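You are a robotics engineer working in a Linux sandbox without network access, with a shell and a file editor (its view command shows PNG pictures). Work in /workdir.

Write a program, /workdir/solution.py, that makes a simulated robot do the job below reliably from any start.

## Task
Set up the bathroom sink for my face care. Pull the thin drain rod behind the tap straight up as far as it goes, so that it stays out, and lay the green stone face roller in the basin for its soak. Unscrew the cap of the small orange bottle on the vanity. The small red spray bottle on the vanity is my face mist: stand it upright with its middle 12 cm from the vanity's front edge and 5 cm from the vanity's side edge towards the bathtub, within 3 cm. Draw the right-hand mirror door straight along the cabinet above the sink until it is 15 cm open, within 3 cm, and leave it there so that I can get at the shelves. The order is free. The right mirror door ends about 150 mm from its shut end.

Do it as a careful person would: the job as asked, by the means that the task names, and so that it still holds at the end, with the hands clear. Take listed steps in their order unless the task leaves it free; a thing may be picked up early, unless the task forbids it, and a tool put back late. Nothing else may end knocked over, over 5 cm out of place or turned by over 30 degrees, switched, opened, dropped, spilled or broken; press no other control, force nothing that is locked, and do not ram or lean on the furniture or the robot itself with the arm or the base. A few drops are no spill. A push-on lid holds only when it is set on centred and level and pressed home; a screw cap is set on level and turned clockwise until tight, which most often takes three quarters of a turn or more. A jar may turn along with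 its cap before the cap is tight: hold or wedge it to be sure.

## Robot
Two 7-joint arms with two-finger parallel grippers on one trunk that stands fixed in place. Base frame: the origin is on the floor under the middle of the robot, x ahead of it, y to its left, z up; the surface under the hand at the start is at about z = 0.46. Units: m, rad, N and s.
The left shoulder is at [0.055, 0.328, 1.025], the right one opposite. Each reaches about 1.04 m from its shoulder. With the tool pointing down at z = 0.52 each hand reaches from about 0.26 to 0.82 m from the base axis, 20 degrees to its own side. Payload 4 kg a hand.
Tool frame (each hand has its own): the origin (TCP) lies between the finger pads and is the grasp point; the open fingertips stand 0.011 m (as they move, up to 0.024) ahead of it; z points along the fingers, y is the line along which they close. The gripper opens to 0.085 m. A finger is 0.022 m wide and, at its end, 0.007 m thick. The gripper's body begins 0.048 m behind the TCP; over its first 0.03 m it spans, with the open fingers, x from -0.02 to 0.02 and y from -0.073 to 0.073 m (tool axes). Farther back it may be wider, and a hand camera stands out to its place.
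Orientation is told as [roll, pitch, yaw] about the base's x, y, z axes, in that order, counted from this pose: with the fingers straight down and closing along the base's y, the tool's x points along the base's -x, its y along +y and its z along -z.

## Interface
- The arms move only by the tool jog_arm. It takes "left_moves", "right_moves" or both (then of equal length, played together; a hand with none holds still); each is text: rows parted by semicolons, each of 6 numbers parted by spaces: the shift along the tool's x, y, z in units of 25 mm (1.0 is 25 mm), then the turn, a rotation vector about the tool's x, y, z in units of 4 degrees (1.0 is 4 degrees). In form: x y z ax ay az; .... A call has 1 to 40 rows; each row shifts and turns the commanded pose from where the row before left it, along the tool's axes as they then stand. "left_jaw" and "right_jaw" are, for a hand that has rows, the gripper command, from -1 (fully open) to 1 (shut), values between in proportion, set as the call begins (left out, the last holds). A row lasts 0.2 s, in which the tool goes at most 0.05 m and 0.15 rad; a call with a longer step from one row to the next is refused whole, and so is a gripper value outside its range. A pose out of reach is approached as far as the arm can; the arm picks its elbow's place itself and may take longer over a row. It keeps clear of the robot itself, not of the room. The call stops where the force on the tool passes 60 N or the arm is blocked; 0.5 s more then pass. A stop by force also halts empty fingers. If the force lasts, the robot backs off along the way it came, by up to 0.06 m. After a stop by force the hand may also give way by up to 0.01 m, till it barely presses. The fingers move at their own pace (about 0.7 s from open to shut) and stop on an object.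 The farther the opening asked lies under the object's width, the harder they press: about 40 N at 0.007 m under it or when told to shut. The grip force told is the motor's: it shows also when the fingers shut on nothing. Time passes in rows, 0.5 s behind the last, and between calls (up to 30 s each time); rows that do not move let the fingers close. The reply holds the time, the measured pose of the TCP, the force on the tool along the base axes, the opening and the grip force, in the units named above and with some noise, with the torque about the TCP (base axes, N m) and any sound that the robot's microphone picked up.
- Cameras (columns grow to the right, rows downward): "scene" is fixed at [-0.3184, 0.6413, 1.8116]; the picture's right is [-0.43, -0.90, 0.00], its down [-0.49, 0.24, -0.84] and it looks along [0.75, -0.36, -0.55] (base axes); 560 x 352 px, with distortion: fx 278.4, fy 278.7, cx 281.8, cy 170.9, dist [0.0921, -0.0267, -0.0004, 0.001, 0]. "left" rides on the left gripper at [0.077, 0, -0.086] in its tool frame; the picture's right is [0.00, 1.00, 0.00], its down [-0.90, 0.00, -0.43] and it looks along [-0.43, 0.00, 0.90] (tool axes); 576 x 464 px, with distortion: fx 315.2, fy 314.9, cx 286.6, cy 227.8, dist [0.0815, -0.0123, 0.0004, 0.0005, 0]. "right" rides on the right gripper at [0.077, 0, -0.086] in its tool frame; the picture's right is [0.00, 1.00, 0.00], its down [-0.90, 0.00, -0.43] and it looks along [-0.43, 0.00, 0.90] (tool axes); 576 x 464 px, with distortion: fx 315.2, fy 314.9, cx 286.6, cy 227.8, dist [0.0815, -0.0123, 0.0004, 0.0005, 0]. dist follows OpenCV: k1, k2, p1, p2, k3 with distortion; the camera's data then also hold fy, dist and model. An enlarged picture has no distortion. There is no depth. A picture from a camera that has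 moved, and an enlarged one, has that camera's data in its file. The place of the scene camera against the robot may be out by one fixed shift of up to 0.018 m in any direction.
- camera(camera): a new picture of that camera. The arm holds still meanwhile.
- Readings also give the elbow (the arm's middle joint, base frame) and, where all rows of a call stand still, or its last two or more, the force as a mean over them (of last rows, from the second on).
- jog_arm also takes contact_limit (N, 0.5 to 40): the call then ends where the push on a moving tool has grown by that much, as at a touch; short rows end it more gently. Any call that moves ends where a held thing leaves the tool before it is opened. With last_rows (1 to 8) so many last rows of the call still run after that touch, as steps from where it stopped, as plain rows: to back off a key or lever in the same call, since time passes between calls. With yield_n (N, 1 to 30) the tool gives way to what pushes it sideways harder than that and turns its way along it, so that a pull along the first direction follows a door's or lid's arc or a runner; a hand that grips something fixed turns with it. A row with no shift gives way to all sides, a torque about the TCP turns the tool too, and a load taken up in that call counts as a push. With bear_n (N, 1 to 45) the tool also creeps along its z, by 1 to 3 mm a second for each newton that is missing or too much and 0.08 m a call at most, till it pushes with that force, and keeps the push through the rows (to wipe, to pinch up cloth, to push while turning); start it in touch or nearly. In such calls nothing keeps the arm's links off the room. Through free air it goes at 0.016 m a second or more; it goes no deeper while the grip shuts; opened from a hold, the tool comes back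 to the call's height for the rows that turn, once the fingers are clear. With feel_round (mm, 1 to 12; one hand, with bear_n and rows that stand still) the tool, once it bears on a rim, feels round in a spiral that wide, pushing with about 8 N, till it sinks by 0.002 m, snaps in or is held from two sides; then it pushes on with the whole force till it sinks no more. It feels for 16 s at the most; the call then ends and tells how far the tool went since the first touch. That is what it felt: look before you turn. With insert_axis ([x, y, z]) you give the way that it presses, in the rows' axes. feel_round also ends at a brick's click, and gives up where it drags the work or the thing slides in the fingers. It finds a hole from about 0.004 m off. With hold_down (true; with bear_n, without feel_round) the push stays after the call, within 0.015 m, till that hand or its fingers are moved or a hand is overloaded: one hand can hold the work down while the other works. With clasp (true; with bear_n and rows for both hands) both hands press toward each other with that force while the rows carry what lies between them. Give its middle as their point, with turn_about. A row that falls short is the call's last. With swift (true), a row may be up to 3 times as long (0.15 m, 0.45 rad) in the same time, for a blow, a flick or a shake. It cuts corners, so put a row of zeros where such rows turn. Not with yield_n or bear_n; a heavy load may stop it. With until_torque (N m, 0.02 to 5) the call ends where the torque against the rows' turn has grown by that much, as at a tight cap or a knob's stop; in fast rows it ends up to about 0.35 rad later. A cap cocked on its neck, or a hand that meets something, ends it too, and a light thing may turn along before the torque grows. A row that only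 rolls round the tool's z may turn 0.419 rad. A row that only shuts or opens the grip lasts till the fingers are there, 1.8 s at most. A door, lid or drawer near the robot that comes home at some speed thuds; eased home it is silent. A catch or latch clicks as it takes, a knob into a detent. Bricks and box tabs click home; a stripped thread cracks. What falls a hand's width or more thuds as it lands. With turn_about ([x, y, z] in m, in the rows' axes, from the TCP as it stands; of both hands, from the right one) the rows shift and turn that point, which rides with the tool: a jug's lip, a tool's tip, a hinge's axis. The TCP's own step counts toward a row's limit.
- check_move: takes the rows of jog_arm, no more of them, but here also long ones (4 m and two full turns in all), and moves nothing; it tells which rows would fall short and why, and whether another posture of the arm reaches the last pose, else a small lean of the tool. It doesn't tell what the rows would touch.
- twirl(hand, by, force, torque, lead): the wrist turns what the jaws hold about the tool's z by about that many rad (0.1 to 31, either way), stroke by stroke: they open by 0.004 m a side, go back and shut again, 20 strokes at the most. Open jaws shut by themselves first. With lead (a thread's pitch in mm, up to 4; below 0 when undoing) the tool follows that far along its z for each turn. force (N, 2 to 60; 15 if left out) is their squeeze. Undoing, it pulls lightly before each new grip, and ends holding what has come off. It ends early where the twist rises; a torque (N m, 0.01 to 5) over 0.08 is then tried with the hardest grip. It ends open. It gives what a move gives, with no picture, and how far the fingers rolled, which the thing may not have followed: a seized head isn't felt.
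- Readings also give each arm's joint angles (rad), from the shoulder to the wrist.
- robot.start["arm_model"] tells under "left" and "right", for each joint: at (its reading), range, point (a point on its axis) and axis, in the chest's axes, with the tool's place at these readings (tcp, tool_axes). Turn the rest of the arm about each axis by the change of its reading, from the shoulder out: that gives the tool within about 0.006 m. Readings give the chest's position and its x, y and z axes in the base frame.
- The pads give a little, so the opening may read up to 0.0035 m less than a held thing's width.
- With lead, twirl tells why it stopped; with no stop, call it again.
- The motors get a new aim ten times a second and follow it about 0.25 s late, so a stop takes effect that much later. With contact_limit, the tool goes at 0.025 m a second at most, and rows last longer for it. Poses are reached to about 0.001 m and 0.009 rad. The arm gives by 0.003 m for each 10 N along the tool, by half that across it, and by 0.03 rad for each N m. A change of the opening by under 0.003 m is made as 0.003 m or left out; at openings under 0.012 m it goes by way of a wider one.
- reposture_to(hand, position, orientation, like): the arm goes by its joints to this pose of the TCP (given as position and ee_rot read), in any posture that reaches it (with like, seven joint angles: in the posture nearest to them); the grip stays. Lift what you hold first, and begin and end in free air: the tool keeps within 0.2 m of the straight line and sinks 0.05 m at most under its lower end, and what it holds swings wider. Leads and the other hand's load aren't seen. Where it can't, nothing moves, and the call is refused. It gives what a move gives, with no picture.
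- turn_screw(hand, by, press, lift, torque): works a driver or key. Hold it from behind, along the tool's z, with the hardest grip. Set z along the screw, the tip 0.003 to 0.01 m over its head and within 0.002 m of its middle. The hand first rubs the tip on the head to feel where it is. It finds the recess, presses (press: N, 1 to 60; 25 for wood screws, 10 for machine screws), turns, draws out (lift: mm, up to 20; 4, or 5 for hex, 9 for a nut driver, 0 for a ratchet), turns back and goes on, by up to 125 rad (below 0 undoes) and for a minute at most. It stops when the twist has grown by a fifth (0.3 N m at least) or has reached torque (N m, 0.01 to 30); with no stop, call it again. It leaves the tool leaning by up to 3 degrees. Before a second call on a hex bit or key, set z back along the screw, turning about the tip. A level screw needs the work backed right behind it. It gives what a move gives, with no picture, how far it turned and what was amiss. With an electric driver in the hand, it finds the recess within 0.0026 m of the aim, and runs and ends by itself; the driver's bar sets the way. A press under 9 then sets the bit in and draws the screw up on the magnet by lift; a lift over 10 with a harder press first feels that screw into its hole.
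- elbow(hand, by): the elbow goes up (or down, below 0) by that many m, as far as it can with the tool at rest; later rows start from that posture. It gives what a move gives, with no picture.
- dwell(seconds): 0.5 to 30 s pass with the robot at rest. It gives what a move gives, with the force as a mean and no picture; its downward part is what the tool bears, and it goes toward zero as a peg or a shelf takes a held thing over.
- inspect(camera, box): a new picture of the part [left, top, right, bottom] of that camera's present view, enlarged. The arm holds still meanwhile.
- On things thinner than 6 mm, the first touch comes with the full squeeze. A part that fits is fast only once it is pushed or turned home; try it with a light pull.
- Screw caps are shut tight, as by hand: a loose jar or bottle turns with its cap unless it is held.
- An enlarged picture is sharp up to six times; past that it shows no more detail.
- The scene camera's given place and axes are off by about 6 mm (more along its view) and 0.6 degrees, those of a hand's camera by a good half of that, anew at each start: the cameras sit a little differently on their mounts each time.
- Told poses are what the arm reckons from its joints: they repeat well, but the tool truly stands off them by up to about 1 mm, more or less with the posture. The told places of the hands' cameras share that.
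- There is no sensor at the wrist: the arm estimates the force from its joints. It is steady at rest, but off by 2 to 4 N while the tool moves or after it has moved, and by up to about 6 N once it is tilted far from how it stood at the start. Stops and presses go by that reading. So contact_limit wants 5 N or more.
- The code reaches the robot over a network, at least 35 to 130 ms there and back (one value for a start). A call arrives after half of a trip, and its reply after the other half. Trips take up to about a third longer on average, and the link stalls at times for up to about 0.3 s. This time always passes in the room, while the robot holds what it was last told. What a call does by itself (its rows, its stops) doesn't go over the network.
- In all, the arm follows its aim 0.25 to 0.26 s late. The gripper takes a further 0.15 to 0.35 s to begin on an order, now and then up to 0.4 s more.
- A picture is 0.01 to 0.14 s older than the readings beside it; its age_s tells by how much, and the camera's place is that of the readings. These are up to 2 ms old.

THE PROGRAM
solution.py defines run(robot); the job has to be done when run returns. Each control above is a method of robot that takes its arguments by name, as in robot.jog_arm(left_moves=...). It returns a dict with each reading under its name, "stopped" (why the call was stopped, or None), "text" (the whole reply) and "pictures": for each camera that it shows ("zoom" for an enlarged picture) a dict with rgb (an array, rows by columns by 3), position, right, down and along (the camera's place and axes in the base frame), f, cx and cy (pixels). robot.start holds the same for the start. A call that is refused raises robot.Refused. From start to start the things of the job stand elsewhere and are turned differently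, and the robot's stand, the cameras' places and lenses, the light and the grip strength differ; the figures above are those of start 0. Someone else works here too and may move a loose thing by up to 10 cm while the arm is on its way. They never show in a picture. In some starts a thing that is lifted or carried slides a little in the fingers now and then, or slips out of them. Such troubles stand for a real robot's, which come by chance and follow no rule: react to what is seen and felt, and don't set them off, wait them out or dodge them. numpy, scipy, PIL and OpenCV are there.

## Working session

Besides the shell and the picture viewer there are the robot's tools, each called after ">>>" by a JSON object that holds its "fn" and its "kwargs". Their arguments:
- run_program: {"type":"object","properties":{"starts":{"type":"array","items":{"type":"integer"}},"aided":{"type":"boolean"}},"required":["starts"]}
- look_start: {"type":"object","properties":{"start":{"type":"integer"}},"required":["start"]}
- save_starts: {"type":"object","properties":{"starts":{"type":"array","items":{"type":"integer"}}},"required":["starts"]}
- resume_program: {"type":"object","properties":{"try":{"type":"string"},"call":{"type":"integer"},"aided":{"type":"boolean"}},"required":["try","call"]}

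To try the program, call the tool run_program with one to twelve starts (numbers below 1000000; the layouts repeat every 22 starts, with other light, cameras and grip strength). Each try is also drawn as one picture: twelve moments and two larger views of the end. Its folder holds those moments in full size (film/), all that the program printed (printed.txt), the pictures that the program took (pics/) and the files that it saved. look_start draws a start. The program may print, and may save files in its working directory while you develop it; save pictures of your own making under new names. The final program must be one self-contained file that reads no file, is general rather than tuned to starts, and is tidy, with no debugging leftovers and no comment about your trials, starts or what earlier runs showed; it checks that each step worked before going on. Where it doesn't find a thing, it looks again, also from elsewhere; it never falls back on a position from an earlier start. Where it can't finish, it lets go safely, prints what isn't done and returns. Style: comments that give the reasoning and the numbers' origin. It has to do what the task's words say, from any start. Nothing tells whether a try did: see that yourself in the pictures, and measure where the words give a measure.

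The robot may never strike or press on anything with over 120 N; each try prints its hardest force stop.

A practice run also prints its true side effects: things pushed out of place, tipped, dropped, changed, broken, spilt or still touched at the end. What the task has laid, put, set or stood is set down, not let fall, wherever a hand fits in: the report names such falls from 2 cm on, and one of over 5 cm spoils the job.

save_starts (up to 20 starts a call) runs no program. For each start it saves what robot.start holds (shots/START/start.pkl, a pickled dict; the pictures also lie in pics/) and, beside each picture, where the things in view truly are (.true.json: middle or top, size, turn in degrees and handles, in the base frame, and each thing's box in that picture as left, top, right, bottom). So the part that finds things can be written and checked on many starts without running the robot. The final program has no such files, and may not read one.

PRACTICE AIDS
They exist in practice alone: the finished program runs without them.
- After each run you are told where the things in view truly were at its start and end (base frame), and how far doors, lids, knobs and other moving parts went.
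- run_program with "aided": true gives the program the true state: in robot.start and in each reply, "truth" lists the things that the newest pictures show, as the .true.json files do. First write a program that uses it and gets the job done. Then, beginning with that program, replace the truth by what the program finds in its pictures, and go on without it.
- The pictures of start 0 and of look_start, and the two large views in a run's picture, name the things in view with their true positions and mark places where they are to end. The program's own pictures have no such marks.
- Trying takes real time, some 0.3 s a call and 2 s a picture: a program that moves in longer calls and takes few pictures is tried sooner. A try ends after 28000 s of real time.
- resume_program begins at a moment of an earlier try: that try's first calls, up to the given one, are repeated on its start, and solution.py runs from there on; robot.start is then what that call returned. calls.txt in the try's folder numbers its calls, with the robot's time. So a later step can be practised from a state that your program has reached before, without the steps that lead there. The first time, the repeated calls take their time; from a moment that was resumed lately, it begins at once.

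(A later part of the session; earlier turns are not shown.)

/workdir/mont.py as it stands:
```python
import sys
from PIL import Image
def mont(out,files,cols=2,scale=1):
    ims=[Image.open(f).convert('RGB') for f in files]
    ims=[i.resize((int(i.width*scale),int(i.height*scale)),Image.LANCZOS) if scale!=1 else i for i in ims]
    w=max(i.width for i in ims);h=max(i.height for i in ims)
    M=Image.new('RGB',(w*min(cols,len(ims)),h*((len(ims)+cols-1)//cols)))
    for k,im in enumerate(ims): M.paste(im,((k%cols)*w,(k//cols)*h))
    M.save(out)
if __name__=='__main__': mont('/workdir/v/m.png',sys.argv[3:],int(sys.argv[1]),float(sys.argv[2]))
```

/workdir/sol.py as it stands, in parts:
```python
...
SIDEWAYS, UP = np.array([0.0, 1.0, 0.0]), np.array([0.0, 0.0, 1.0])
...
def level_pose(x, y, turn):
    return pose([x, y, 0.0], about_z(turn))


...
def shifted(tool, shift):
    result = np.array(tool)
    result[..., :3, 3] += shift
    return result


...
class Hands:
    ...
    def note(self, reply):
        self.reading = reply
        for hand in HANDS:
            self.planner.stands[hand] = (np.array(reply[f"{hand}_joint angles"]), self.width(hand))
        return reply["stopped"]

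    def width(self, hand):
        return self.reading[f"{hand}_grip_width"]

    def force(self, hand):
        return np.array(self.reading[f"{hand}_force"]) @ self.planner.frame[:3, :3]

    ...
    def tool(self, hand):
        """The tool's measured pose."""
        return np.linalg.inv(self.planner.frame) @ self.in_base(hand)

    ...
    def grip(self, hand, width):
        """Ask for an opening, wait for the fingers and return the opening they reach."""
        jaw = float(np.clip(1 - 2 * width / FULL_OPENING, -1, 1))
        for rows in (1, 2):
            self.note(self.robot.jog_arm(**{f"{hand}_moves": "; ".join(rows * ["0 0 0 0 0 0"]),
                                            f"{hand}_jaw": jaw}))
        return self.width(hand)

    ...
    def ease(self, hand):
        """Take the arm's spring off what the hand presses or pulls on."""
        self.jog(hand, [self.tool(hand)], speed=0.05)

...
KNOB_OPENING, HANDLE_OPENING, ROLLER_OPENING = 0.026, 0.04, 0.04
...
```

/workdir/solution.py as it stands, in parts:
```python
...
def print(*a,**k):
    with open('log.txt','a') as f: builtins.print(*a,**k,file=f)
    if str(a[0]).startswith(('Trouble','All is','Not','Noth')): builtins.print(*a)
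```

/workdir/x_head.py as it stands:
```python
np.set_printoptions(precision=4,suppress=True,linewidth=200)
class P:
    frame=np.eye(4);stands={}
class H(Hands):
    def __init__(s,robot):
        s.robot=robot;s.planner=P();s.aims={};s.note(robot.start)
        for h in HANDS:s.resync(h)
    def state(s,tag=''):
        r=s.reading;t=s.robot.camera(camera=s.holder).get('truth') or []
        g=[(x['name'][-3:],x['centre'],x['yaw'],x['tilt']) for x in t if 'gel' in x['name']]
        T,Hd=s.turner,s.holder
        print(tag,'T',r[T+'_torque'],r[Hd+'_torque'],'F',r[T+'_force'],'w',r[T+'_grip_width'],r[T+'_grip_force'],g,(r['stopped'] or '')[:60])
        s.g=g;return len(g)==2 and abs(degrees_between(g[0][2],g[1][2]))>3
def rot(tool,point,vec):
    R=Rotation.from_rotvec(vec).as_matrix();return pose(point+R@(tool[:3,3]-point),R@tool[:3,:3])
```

```bash
cd /workdir && sed -n '8,42p' runs/034_start7/calls.txt | awk '{printf "%s:%s:%s ", $1,$2,substr($4,1,3)}'; echo; grep -n -A3 -B3 "12 mm off" runs/034_start7/log.txt | cut -c1-150;  sed -n '80,112p' runs/034_start7/calls.txt | awk '{printf "%s:%s:%s ", $1,$2,substr($4,1,3)}'
```

```text
8:21.4:rep 9:21.5:cam 10:23.8:rep 11:27.1:rep 12:29.0:rep 13:30.6:jog 14:31.7:jog 15:31.8:cam 16:33.7:jog 17:34.6:jog 18:35.4:jog 19:36.8:jog 20:37.8:jog 21:38.7:jog 22:39.5:jog 23:40.3:jog 24:41.1:jog 25:42.0:jog 26:42.8:jog 27:43.6:jog 28:44.5:jog 29:45.3:jog 30:46.1:jog 31:47.0:jog 32:47.8:jog 33:48.8:jog 34:50.5:jog 35:51.5:jog 36:52.9:jog 37:54.0:jog 38:54.8:jog 39:55.6:jog 40:56.5:jog 41:57.3:jog 42:58.1:jog 
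20-   bar 0.268 at -3.0 rival 0.022
21-   seen roller [-0.1766 -0.1679  0.829 ] err mm [-0.9  0.3] t 131.0
22-   seen roller [-0.1764 -0.1676  0.829 ] err mm [-0.7  0.5] t 132.9
23:Trouble with the face roller: the left hand ended 12 mm off its aim (None).
24-   seen roller [-0.1896 -0.1978  0.829 ] err mm [-1.2  0. ] t 145.6
25-   seen roller [-0.1885 -0.1996  0.829 ] err mm [-0.1 -1.8] t 153.8
26-   seen roller [-0.1886 -0.2001  0.829 ] err mm [-0.2 -2.2] t 164.4
80:97.3:jog 81:98.3:jog 82:100.3:jog 83:102.7:rep 84:104.1:rep 85:105.2:rep 86:106.4:jog 87:107.5:jog 88:107.6:cam 89:109.8:jog 90:111.4:jog 91:112.4:jog 92:116.9:jog 93:117.9:jog 94:118.7:jog 95:120.2:jog 96:121.2:jog 97:122.4:jog 98:122.5:cam 99:128.5:rep 100:131.0:rep 101:131.2:cam 102:132.9:jog 103:133.1:cam 104:135.4:jog 105:136.2:jog 106:137.9:jog 107:138.7:jog 108:143.5:jog 109:145.6:rep 110:145.7:cam 111:148.1:rep 112:149.2:rep 
```

```bash
cd /workdir && cat > x_run.py <<'E'
def run(robot):
    hands=H(robot);hands.planner.frame=level_pose(0.7192,0.3361,0.7857);T='left'
    def show(tag):
        t=[(x['name'],x['centre']) for x in robot.camera(camera=T).get('truth') or [] if 'rod' in x['name']]
        print(tag.ljust(8),hands.tool(T)[:3,3],hands.tool(T)[:3,2],hands.force(T),hands.width(T),t,np.array(hands.reading['left_joint angles']))
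    show('start')
    hands.aims[T]=shifted(hands.aims[T],0.0132*UP)
    hands.ease(T);show('ease')
    hands.grip(T,KNOB_OPENING);show('open')
    hands.note(robot.dwell(seconds=3));show('dwell')
    hands.grip(T,0);show('shut')
E
(cat sol.py x_head.py x_run.py) > solution.py; python3 mont.py 3 0.7 $(ls runs/034_start7/pics/*.png | awk -F/ '{n=substr($NF,1,3)+0; if (n>=100 && n<=114) print}' | head -3)
```

```text
(no output)
```

>>> {"fn": "resume_program", "kwargs": {"try": "034_start7", "call": 32, "aided": true}}

```text
start 7: the program ran to its end; ended at 58 s after 11 calls; force stops 0; side effects: faucet rod is still touched; picture: runs/035_start7/film.png
truly, at the start (base frame, m): pop-up drain rod middle [0.849, 0.489, 0.879], slid to -0.0 (shut 0.0, open 0.02); jade face roller middle [0.714, 0.093, 0.838], turned -15.0 degrees; bathroom sink top [0.716, 0.337, 0.706], turned 45.0 degrees; right mirror door middle [0.875, 0.407, 1.505], slid to 0.0 (shut 0.0, open 0.27); travel shower gel middle [0.897, 0.092, 0.869], turned 110.0 degrees; face mist bottle middle [0.552, 0.573, 0.87], turned -25.0 degrees; vanity far corner top [0.435, 0.442, 0.829], turned 45.0 degrees; hand soap pump middle [0.627, 0.561, 0.997], slid to -0.0 (shut 0.0, open 0.014); face mist spray button middle [0.552, 0.573, 0.919], slid to -0.0 (shut 0.0, open 0.005); body lotion pump middle [0.623, 0.646, 1.047], slid to -0.0 (shut 0.0, open 0.014); hand soap bottle middle [0.626, 0.57, 0.899], turned 5.0 degrees
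truly, at the end (base frame, m): pop-up drain rod middle [0.849, 0.489, 0.892], slid to 0.0129 (shut 0.0, open 0.02); jade face roller middle [0.714, 0.093, 0.838], turned -15.0 degrees; bathroom sink top [0.716, 0.337, 0.706], turned 45.0 degrees; right mirror door middle [0.875, 0.407, 1.505], slid to 0.0 (shut 0.0, open 0.27); travel shower gel middle [0.897, 0.092, 0.869], turned 110.0 degrees; face mist bottle middle [0.552, 0.573, 0.87], turned -25.0 degrees; vanity far corner top [0.435, 0.442, 0.829], turned 45.0 degrees; cold sink handle middle [0.869, 0.422, 0.888], turned to 0.0 degrees (shut 0.0, open 70.0); hot sink handle middle [0.783, 0.509, 0.888], turned to 0.0 degrees (shut 0.0, open 70.0); day cream tube middle [0.75, 0.625, 0.921], turned -5.0 degrees; beard wash bottle middle [0.967, 0.363, 0.899], turned -65.0 degrees; day cream tube flip cap middle [0.75, 0.625, 0.832], turned to -0.0 degrees (shut 0.0, open 150.0); beard wash pump middle [0.96, 0.36, 0.997], slid to -0.0 (shut 0.0, open 0.014); face scrub tube middle [0.692, 0.624, 0.918], turned 17.0 degrees; hand soap bottle middle [0.626, 0.57, 0.899], turned 5.0 degrees; water spray bottle middle [0.998, 0.283, 0.917], turned -30.0 degrees
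truly, parts that move: pop-up drain rod slides from 0 (shut) to 20 (open) mm: -0 at the start, -0 to 20 on the way, 12.9 at the end; right mirror door slides from 0 (shut) to 270 (open) mm: 0 at the start, 0 to 0 on the way, 0 at the end; hand soap pump slides from 0 (shut) to 14 (open) mm: -0 at the start, -0 to -0 on the way, -0 at the end; face mist spray button slides from 0 (shut) to 5 (open) mm: -0 at the start, -0 to -0 on the way, -0 at the end; body lotion pump slides from 0 (shut) to 14 (open) mm: -0 at the start, -0 to -0 on the way, -0 at the end; beard wash pump slides from 0 (shut) to 14 (open) mm: -0 at the start, -0 to -0 on the way, -0 at the end; water spray trigger turns from 0 (shut) to 22 (open) degrees: -0 at the start, -0 to -0 on the way, -0 at the end; outlet reset button slides from 0 (shut) to 3 (open) mm: -0 at the start, -0 to -0 on the way, -0 at the end
start    [0.1935 0.0157 0.9186] [ 0.5851  0.0086 -0.8109] [ 3.8881 -3.1832 -9.2   ] 0.012 [('pop-up drain rod', [0.849, 0.489, 0.899])] [-0.08   1.011 -0.119  0.822  0.663  0.934  2.091]
ease     [0.1936 0.0158 0.9121] [ 0.5875  0.0098 -0.8092] [ 2.2625 -0.8492  0.5   ] 0.012 [('pop-up drain rod', [0.849, 0.489, 0.893])] [-0.079  1.014 -0.113  0.836  0.668  0.915  2.077]
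open     [0.1916 0.015  0.9116] [ 0.5875  0.0098 -0.8092] [-1.6977 -1.9794 -1.8   ] 0.0259 [('pop-up drain rod', [0.849, 0.489, 0.892])] [-0.075  1.012 -0.112  0.843  0.67   0.913  2.072]
dwell    [0.1915 0.0149 0.9116] [ 0.5875  0.0098 -0.8092] [-1.6977 -1.9794 -1.8   ] 0.0259 [('pop-up drain rod', [0.849, 0.489, 0.892])] [-0.075  1.012 -0.112  0.843  0.67   0.913  2.072]
shut     [0.1914 0.0159 0.9117] [ 0.5875  0.0108 -0.8092] [-2.5456 -0.1407 -0.5   ] 0.012 [('pop-up drain rod', [0.849, 0.489, 0.892])] [-0.075  1.012 -0.112  0.843  0.67   0.915  2.07 ]
```

View /workdir/v/m.png

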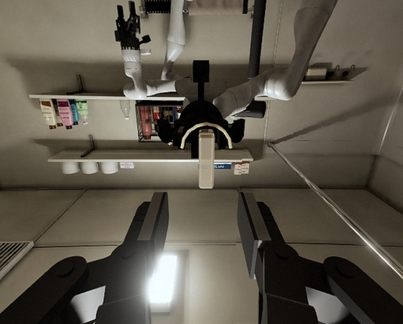

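```bash
cd /workdir && python3 - <<'E'
import glob,os
r='runs/034_start7'
calls=[l.split()[0] for l in open(r+'/calls.txt') if l.rstrip().endswith('camera')]
pics=sorted(p for p in glob.glob(r+'/pics/*.png') if '/000_' not in p)
d=dict(zip(calls,pics));os.system('python3 mont.py 3 0.75 '+' '.join(d[k] for k in ('101','103','110')))
E
```

```text
(no output)
```

View /workdir/v/m.png

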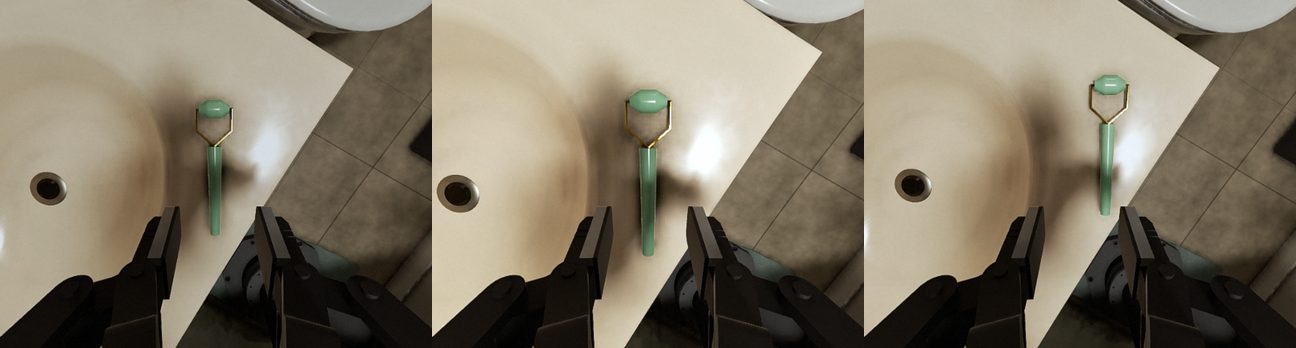

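```bash
cd /workdir && tail -28 runs/034_start13/calls.txt | awk '{printf "%s:%s:%s ", $1,$2,substr($4,1,3)}'; grep -E "^vanity|REFUSED" runs/034_start13/log.txt | cut -c1-100; cat > solution.py <<'E'
import pickle
def run(robot):
    pickle.dump({k:v for k,v in robot.start.items()},open('state.pkl','wb'));print(robot.start['right_position'],robot.start['right_grip_width'])
E
```

```text
155:249.2:jog 156:253.4:jog 157:254.2:jog 158:255.1:jog 159:257.1:jog 160:258.0:jog 161:261.2:jog 162:262.5:jog 163:263.5:jog 164:267.3:jog 165:268.1:jog 166:269.2:jog 167:270.4:jog 168:271.4:jog 169:277.6:jog 170:282.0:rep 171:286.5:rep 172:290.2:rep 173:292.1:jog 174:293.1:jog 175:294.6:rep 176:296.7:rep 177:298.7:rep 178:300.1:jog 179:301.0:jog 180:301.1:cam 181:303.0:rep 182:303.0:cam vanity [ 0.5995  0.4303 -0.0034] mount [-0.0014  0.0032  0.0023  0.0013 -0.0025  0.0031] share 0.712
```

```bash
cd /workdir && ls && wc -l src/*.py
```

```text
build.sh
data.py
dev_aid.py
dev_rep.py
dev_run.py
geo.py
good_034.py
mont.py
old_f_job.py
pics
runs
shots
sim2.sh
sol.py
sol_015.py
sol_old.py
solution.py
src
start0
t_b.py
t_b2.py
t_bar.py
t_bot.py
t_cap.py
t_coarse.py
t_edges.py
t_fit.py
t_grip.py
t_grip2.py
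t_hsv.py
t_hue.py
t_job.py
t_look.py
t_m3.py
t_ns.py
t_o.py
t_r2.py
t_r3.py
t_rep.py
t_side.py
t_sim.py
t_van.py
t_van2.py
t_wire.py
truth.py
v
x_head.py
x_run.py
xlib.py
   90 src/a_head.py
  123 src/b_geo.py
  383 src/c_see.py
  321 src/d_plan.py
  187 src/e_move.py
  648 src/f_job.py
   28 src/g_run.py
   11 src/y_debug.py
 1791 total
```

```bash
cd /workdir && cat src/a_head.py src/b_geo.py
```

```text
"""Set up a bathroom sink for face care with a two-armed robot.

The program finds the vanity in the pictures and then works in its frame: the
origin is on the floor under the drain, x points at the wall, y at the bathtub,
z up.  Sizes and places of the fixtures in that frame were measured from
pictures; the loose things are looked for anew before each grasp.  Each step is
planned on a sphere model of the arms against a box-and-cylinder model of the
room, and is checked by grip width, force or a picture before the next begins.
Units are m, rad and N unless a name or comment says degrees.
"""
from collections import namedtuple
from contextlib import suppress
from itertools import cycle, islice, product

import cv2
import numpy as np
from scipy.ndimage import map_coordinates
from scipy.optimize import least_squares
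from scipy.spatial.transform import Rotation

HANDS = ("left", "right")
SIDEWAYS, UP = np.array([0.0, 1.0, 0.0]), np.array([0.0, 0.0, 1.0])

# --- The fixtures, in the vanity's frame ---
TOP = 0.829                                     # height of the vanity's top
FRONT, BACK, RACK_SIDE, TUB_SIDE = -0.24, 0.248, -0.315, 0.323      # its edges
BASIN_MIDDLE, BASIN_HALF = np.array([-0.033, 0.0]), np.array([0.133, 0.2])
BASIN_FLOOR = 0.706
KNOB = np.array([0.201, 0.013, 0.885])          # the drain rod's knob, pushed in
KNOB_WIDTH, ROD_WIDTH, ROD_TRAVEL = 0.011, 0.0025, 0.02
HANDLE = np.array([0.155, 0.063, 1.447])        # the right door's handle, door shut
HANDLE_WIDTH, HANDLE_DEPTH = 0.012, 0.014
MIRROR = HANDLE[0] + HANDLE_DEPTH / 2

# --- The loose things ---
# Outlines of round things: (radius, height over the foot).  The two small
# bottles have the same body.
BOTTLE_RADIUS = 0.017
BOTTLE_BODY = [(0.015, 0.0), (BOTTLE_RADIUS, 0.003), (BOTTLE_RADIUS, 0.057), (0.0145, 0.065)]
BOTTLE_SHOULDER = BOTTLE_BODY[-2:] + [(0.009, 0.069)]
BOTTLE_NECK = [(0.008, 0.069), (0.008, 0.081)]
CAP_RADIUS, CAP_FOOT, CAP_HEIGHT = 0.0115, 0.071, 0.015
CAP = [(CAP_RADIUS, CAP_FOOT), (CAP_RADIUS, CAP_FOOT + CAP_HEIGHT)]
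SPRAY_HEAD = [(0.009, 0.069), (0.009, 0.081), (0.007, 0.098)]
ROLLER_LENGTH, ROLLER_THICKNESS = 0.134, 0.012      # the thickness is its handle's

# What the arms keep clear of.  Boxes: x from, to, y from, to, z from, to.
ROOM_BOXES = {
    "vanity doors": (-0.28, 0.3, -0.3, 0.3, 0.0, 0.69),
    "splash back": (BACK, 0.4, RACK_SIDE, TUB_SIDE, 0.0, 0.925),
    "wall": (0.268, 1.0, -2.0, 2.0, 0.0, 3.0),
    "cabinet": (MIRROR, 0.4, -0.215, 0.425, 1.305, 3.0),
    "cabinet sill": (0.14, 0.4, -0.215, 0.425, 1.305, 1.34),
    "handle": (0.148, 0.17, 0.055, 0.35, 1.415, 1.48),      # all along its way
    "tap plate": (0.14, 0.195, -0.07, 0.095, 0.8, 0.85),
    "spout": (0.033, 0.145, -0.001, 0.027, 0.86, 0.905),
    "spout foot": (0.14, 0.18, -0.003, 0.029, 0.8, 0.88),
    "cold lever": (0.16, 0.18, -0.112, -0.04, 0.88, 0.922),
    "hot lever": (0.16, 0.18, 0.066, 0.142, 0.88, 0.922),
    "tubes": (0.17, 0.25, 0.15, 0.27, 0.8, 1.01),
    "sprayer head": (0.1, 0.2, -0.27, -0.205, 0.93, 1.03),
    "plugs and leads": (0.2, 0.3, -0.4, -0.13, 0.85, 1.2),
    "rack": (0.01, 0.4, -1.2, -0.39, 0.0, 1.7),
    "curling iron": (-0.06, 0.3, -0.41, -0.325, 0.0, 0.872),
    "curtain, low": (-0.17, 0.4, 0.365, 0.75, 0.0, 1.0),
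    "curtain, middle": (-0.13, 0.4, 0.39, 0.75, 1.0, 1.4),
    "curtain, high": (-0.1, 0.4, 0.42, 0.75, 1.4, 3.0),
    "tub and toilet": (-2.0, 1.0, -2.0, 2.0, 0.0, 0.6),
    "curtain rail": (-2.0, 1.0, -2.0, 2.0, 1.85, 3.0),
    "rear wall": (-2.0, -1.2, -2.0, 2.0, 0.0, 3.0),
    "towels": (-2.0, -1.11, -0.75, 0.42, 0.0, 1.11),
    "wall shelf": (-2.0, -1.03, -0.93, 0.55, 1.51, 3.0),
    "tub shelf": (-2.0, -1.11, 0.63, 1.05, 1.33, 1.5),
    "far wall": (-2.0, 1.0, -2.0, -1.25, 0.0, 3.0),
}
# Upright cylinders: x, y, radius, z from, to.
ROOM_CYLINDERS = {
    "cold valve": (0.168, -0.04, 0.023, 0.8, 0.897),
    "hot valve": (0.168, 0.066, 0.023, 0.8, 0.897),
    "soap": (0.1, 0.228, 0.039, 0.8, 0.955),
    "soap neck": (0.1, 0.228, 0.016, 0.8, 1.01),
    "soap nozzle": (0.088, 0.214, 0.028, 0.98, 1.01),
    "lotion": (0.159, 0.285, 0.035, 0.8, 1.062),
    "beard wash": (0.192, -0.158, 0.03, 0.8, 1.01),
    "sprayer": (0.155, -0.238, 0.042, 0.8, 0.95),
}
# The robot's own beam, mast and head, in the base frame.
BODY_BOXES = np.array([(-0.09, 0.19, -0.46, 0.46, 0.0, 0.745),
                       (-0.075, -0.005, -0.035, 0.035, 0.0, 1.55),
                       (-0.11, 0.11, -0.1, 0.1, 1.48, 1.64)])


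# -------------------------------------------------------------- geometry ----

def about_z(angle):
    return Rotation.from_rotvec(angle * UP).as_matrix()


def pose(place, axes):
    """A 4 x 4 pose from a place and the axes as columns."""
    matrix = np.eye(4)
    matrix[:3, :3], matrix[:3, 3] = axes, place
    return matrix


def level_pose(x, y, turn):
    return pose([x, y, 0.0], about_z(turn))


def moved(frame, points):
    return np.asarray(points, float) @ frame[:3, :3].T + frame[:3, 3]


def heading_of(direction):
    return np.degrees(np.arctan2(direction[1], direction[0]))


def degrees_between(a, b):
    """The shorter turn from heading a to heading b."""
    return (b - a + 180) % 360 - 180


def spot_of(place):
    return place[:3, 3]


def shifted(tool, shift):
    result = np.array(tool)
    result[..., :3, 3] += shift
    return result


def backed(tool, distance):
    """The pose drawn back along the fingers."""
    return shifted(tool, -distance * tool[:3, 2])


def swung(tool, point, degrees):
    """The pose turned about the vertical through a point, anticlockwise from above."""
    turn = about_z(np.radians(degrees))
    return pose(point + turn @ (tool[:3, 3] - point), turn @ tool[:3, :3])


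def rolled(tool, degrees):
    return swung(tool, tool[:3, 3], degrees)


def aimed(heading, dip, camera_up=True):
    """Tool axes with the fingers pointing along a heading and dip degrees down.

    The fingers close level; the camera (tool x) lies above or below them.
    """
    heading, dip = np.radians([heading, dip])
    ahead = np.array([np.cos(heading), np.sin(heading), 0.0])
    z = ahead * np.cos(dip) - UP * np.sin(dip)
    x = (ahead * np.sin(dip) + UP * np.cos(dip)) * (1 if camera_up else -1)
    return np.column_stack([x, np.cross(z, x), z])


def gap_between(start, end):
    """The shift and the rotation vector, in the outer frame, from poses to poses."""
    turn = Rotation.from_matrix(end[..., :3, :3] @ np.swapaxes(start[..., :3, :3], -1, -2))
    return end[..., :3, 3] - start[..., :3, 3], turn.as_rotvec()


def straight_way(start, end, step, turn_step):
    """Evenly spaced poses from just after start to end."""
    shift, turn = gap_between(start, end)
    count = max(1, int(np.ceil(max(np.linalg.norm(shift, axis=-1).max() / step,
                                   np.linalg.norm(turn, axis=-1).max() / turn_step) - 1e-6)))
    way = []
    for share in np.arange(1, count + 1) / count:
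        between = shifted(start, share * shift)
        between[..., :3, :3] = Rotation.from_rotvec(share * turn).as_matrix() @ start[..., :3, :3]
        way.append(between)
    return way


def box_distances(points, boxes):
    """Signed distances (..., boxes) of points from boxes."""
    return _solid_distance([np.maximum(boxes[:, 2 * k] - points[..., k, None],
                                       points[..., k, None] - boxes[:, 2 * k + 1])
                            for k in range(3)])


def cylinder_distances(points, cylinders):
    x, y, radius, foot, top = cylinders.T
    return _solid_distance([np.hypot(points[..., 0, None] - x, points[..., 1, None] - y) - radius,
                            np.maximum(foot - points[..., 2, None], points[..., 2, None] - top)])


def _solid_distance(beyond):
    outside = np.sqrt(sum(np.maximum(part, 0) ** 2 for part in beyond))
    return outside + np.minimum(np.maximum.reduce(beyond), 0)


def basin_radius(points):
    """0 at the basin's middle, 1 on its rim."""
    return np.linalg.norm((np.asarray(points)[..., :2] - BASIN_MIDDLE) / BASIN_HALF, axis=-1)


def surface_height(points):
    """The height of the top, or of the basin's wall where that is least steep (at the front)."""
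    return np.minimum(BASIN_FLOOR + (TOP - BASIN_FLOOR) * basin_radius(points) ** 2.5, TOP)


def vanity_distance(points):
    """Distance from the vanity: a block with half an ellipsoid taken out of it."""
    block = box_distances(points, np.array([(FRONT, 0.4, RACK_SIDE, TUB_SIDE, 0.0, TOP)]))[..., 0]
    depth = TOP - BASIN_FLOOR
    below = np.maximum(TOP - points[..., 2], 0) / depth
    hollow = (1 - np.hypot(basin_radius(points), below)) * depth
    return np.where(hollow > 0, np.hypot(hollow, np.maximum(block, 0)), np.maximum(block, hollow))
```

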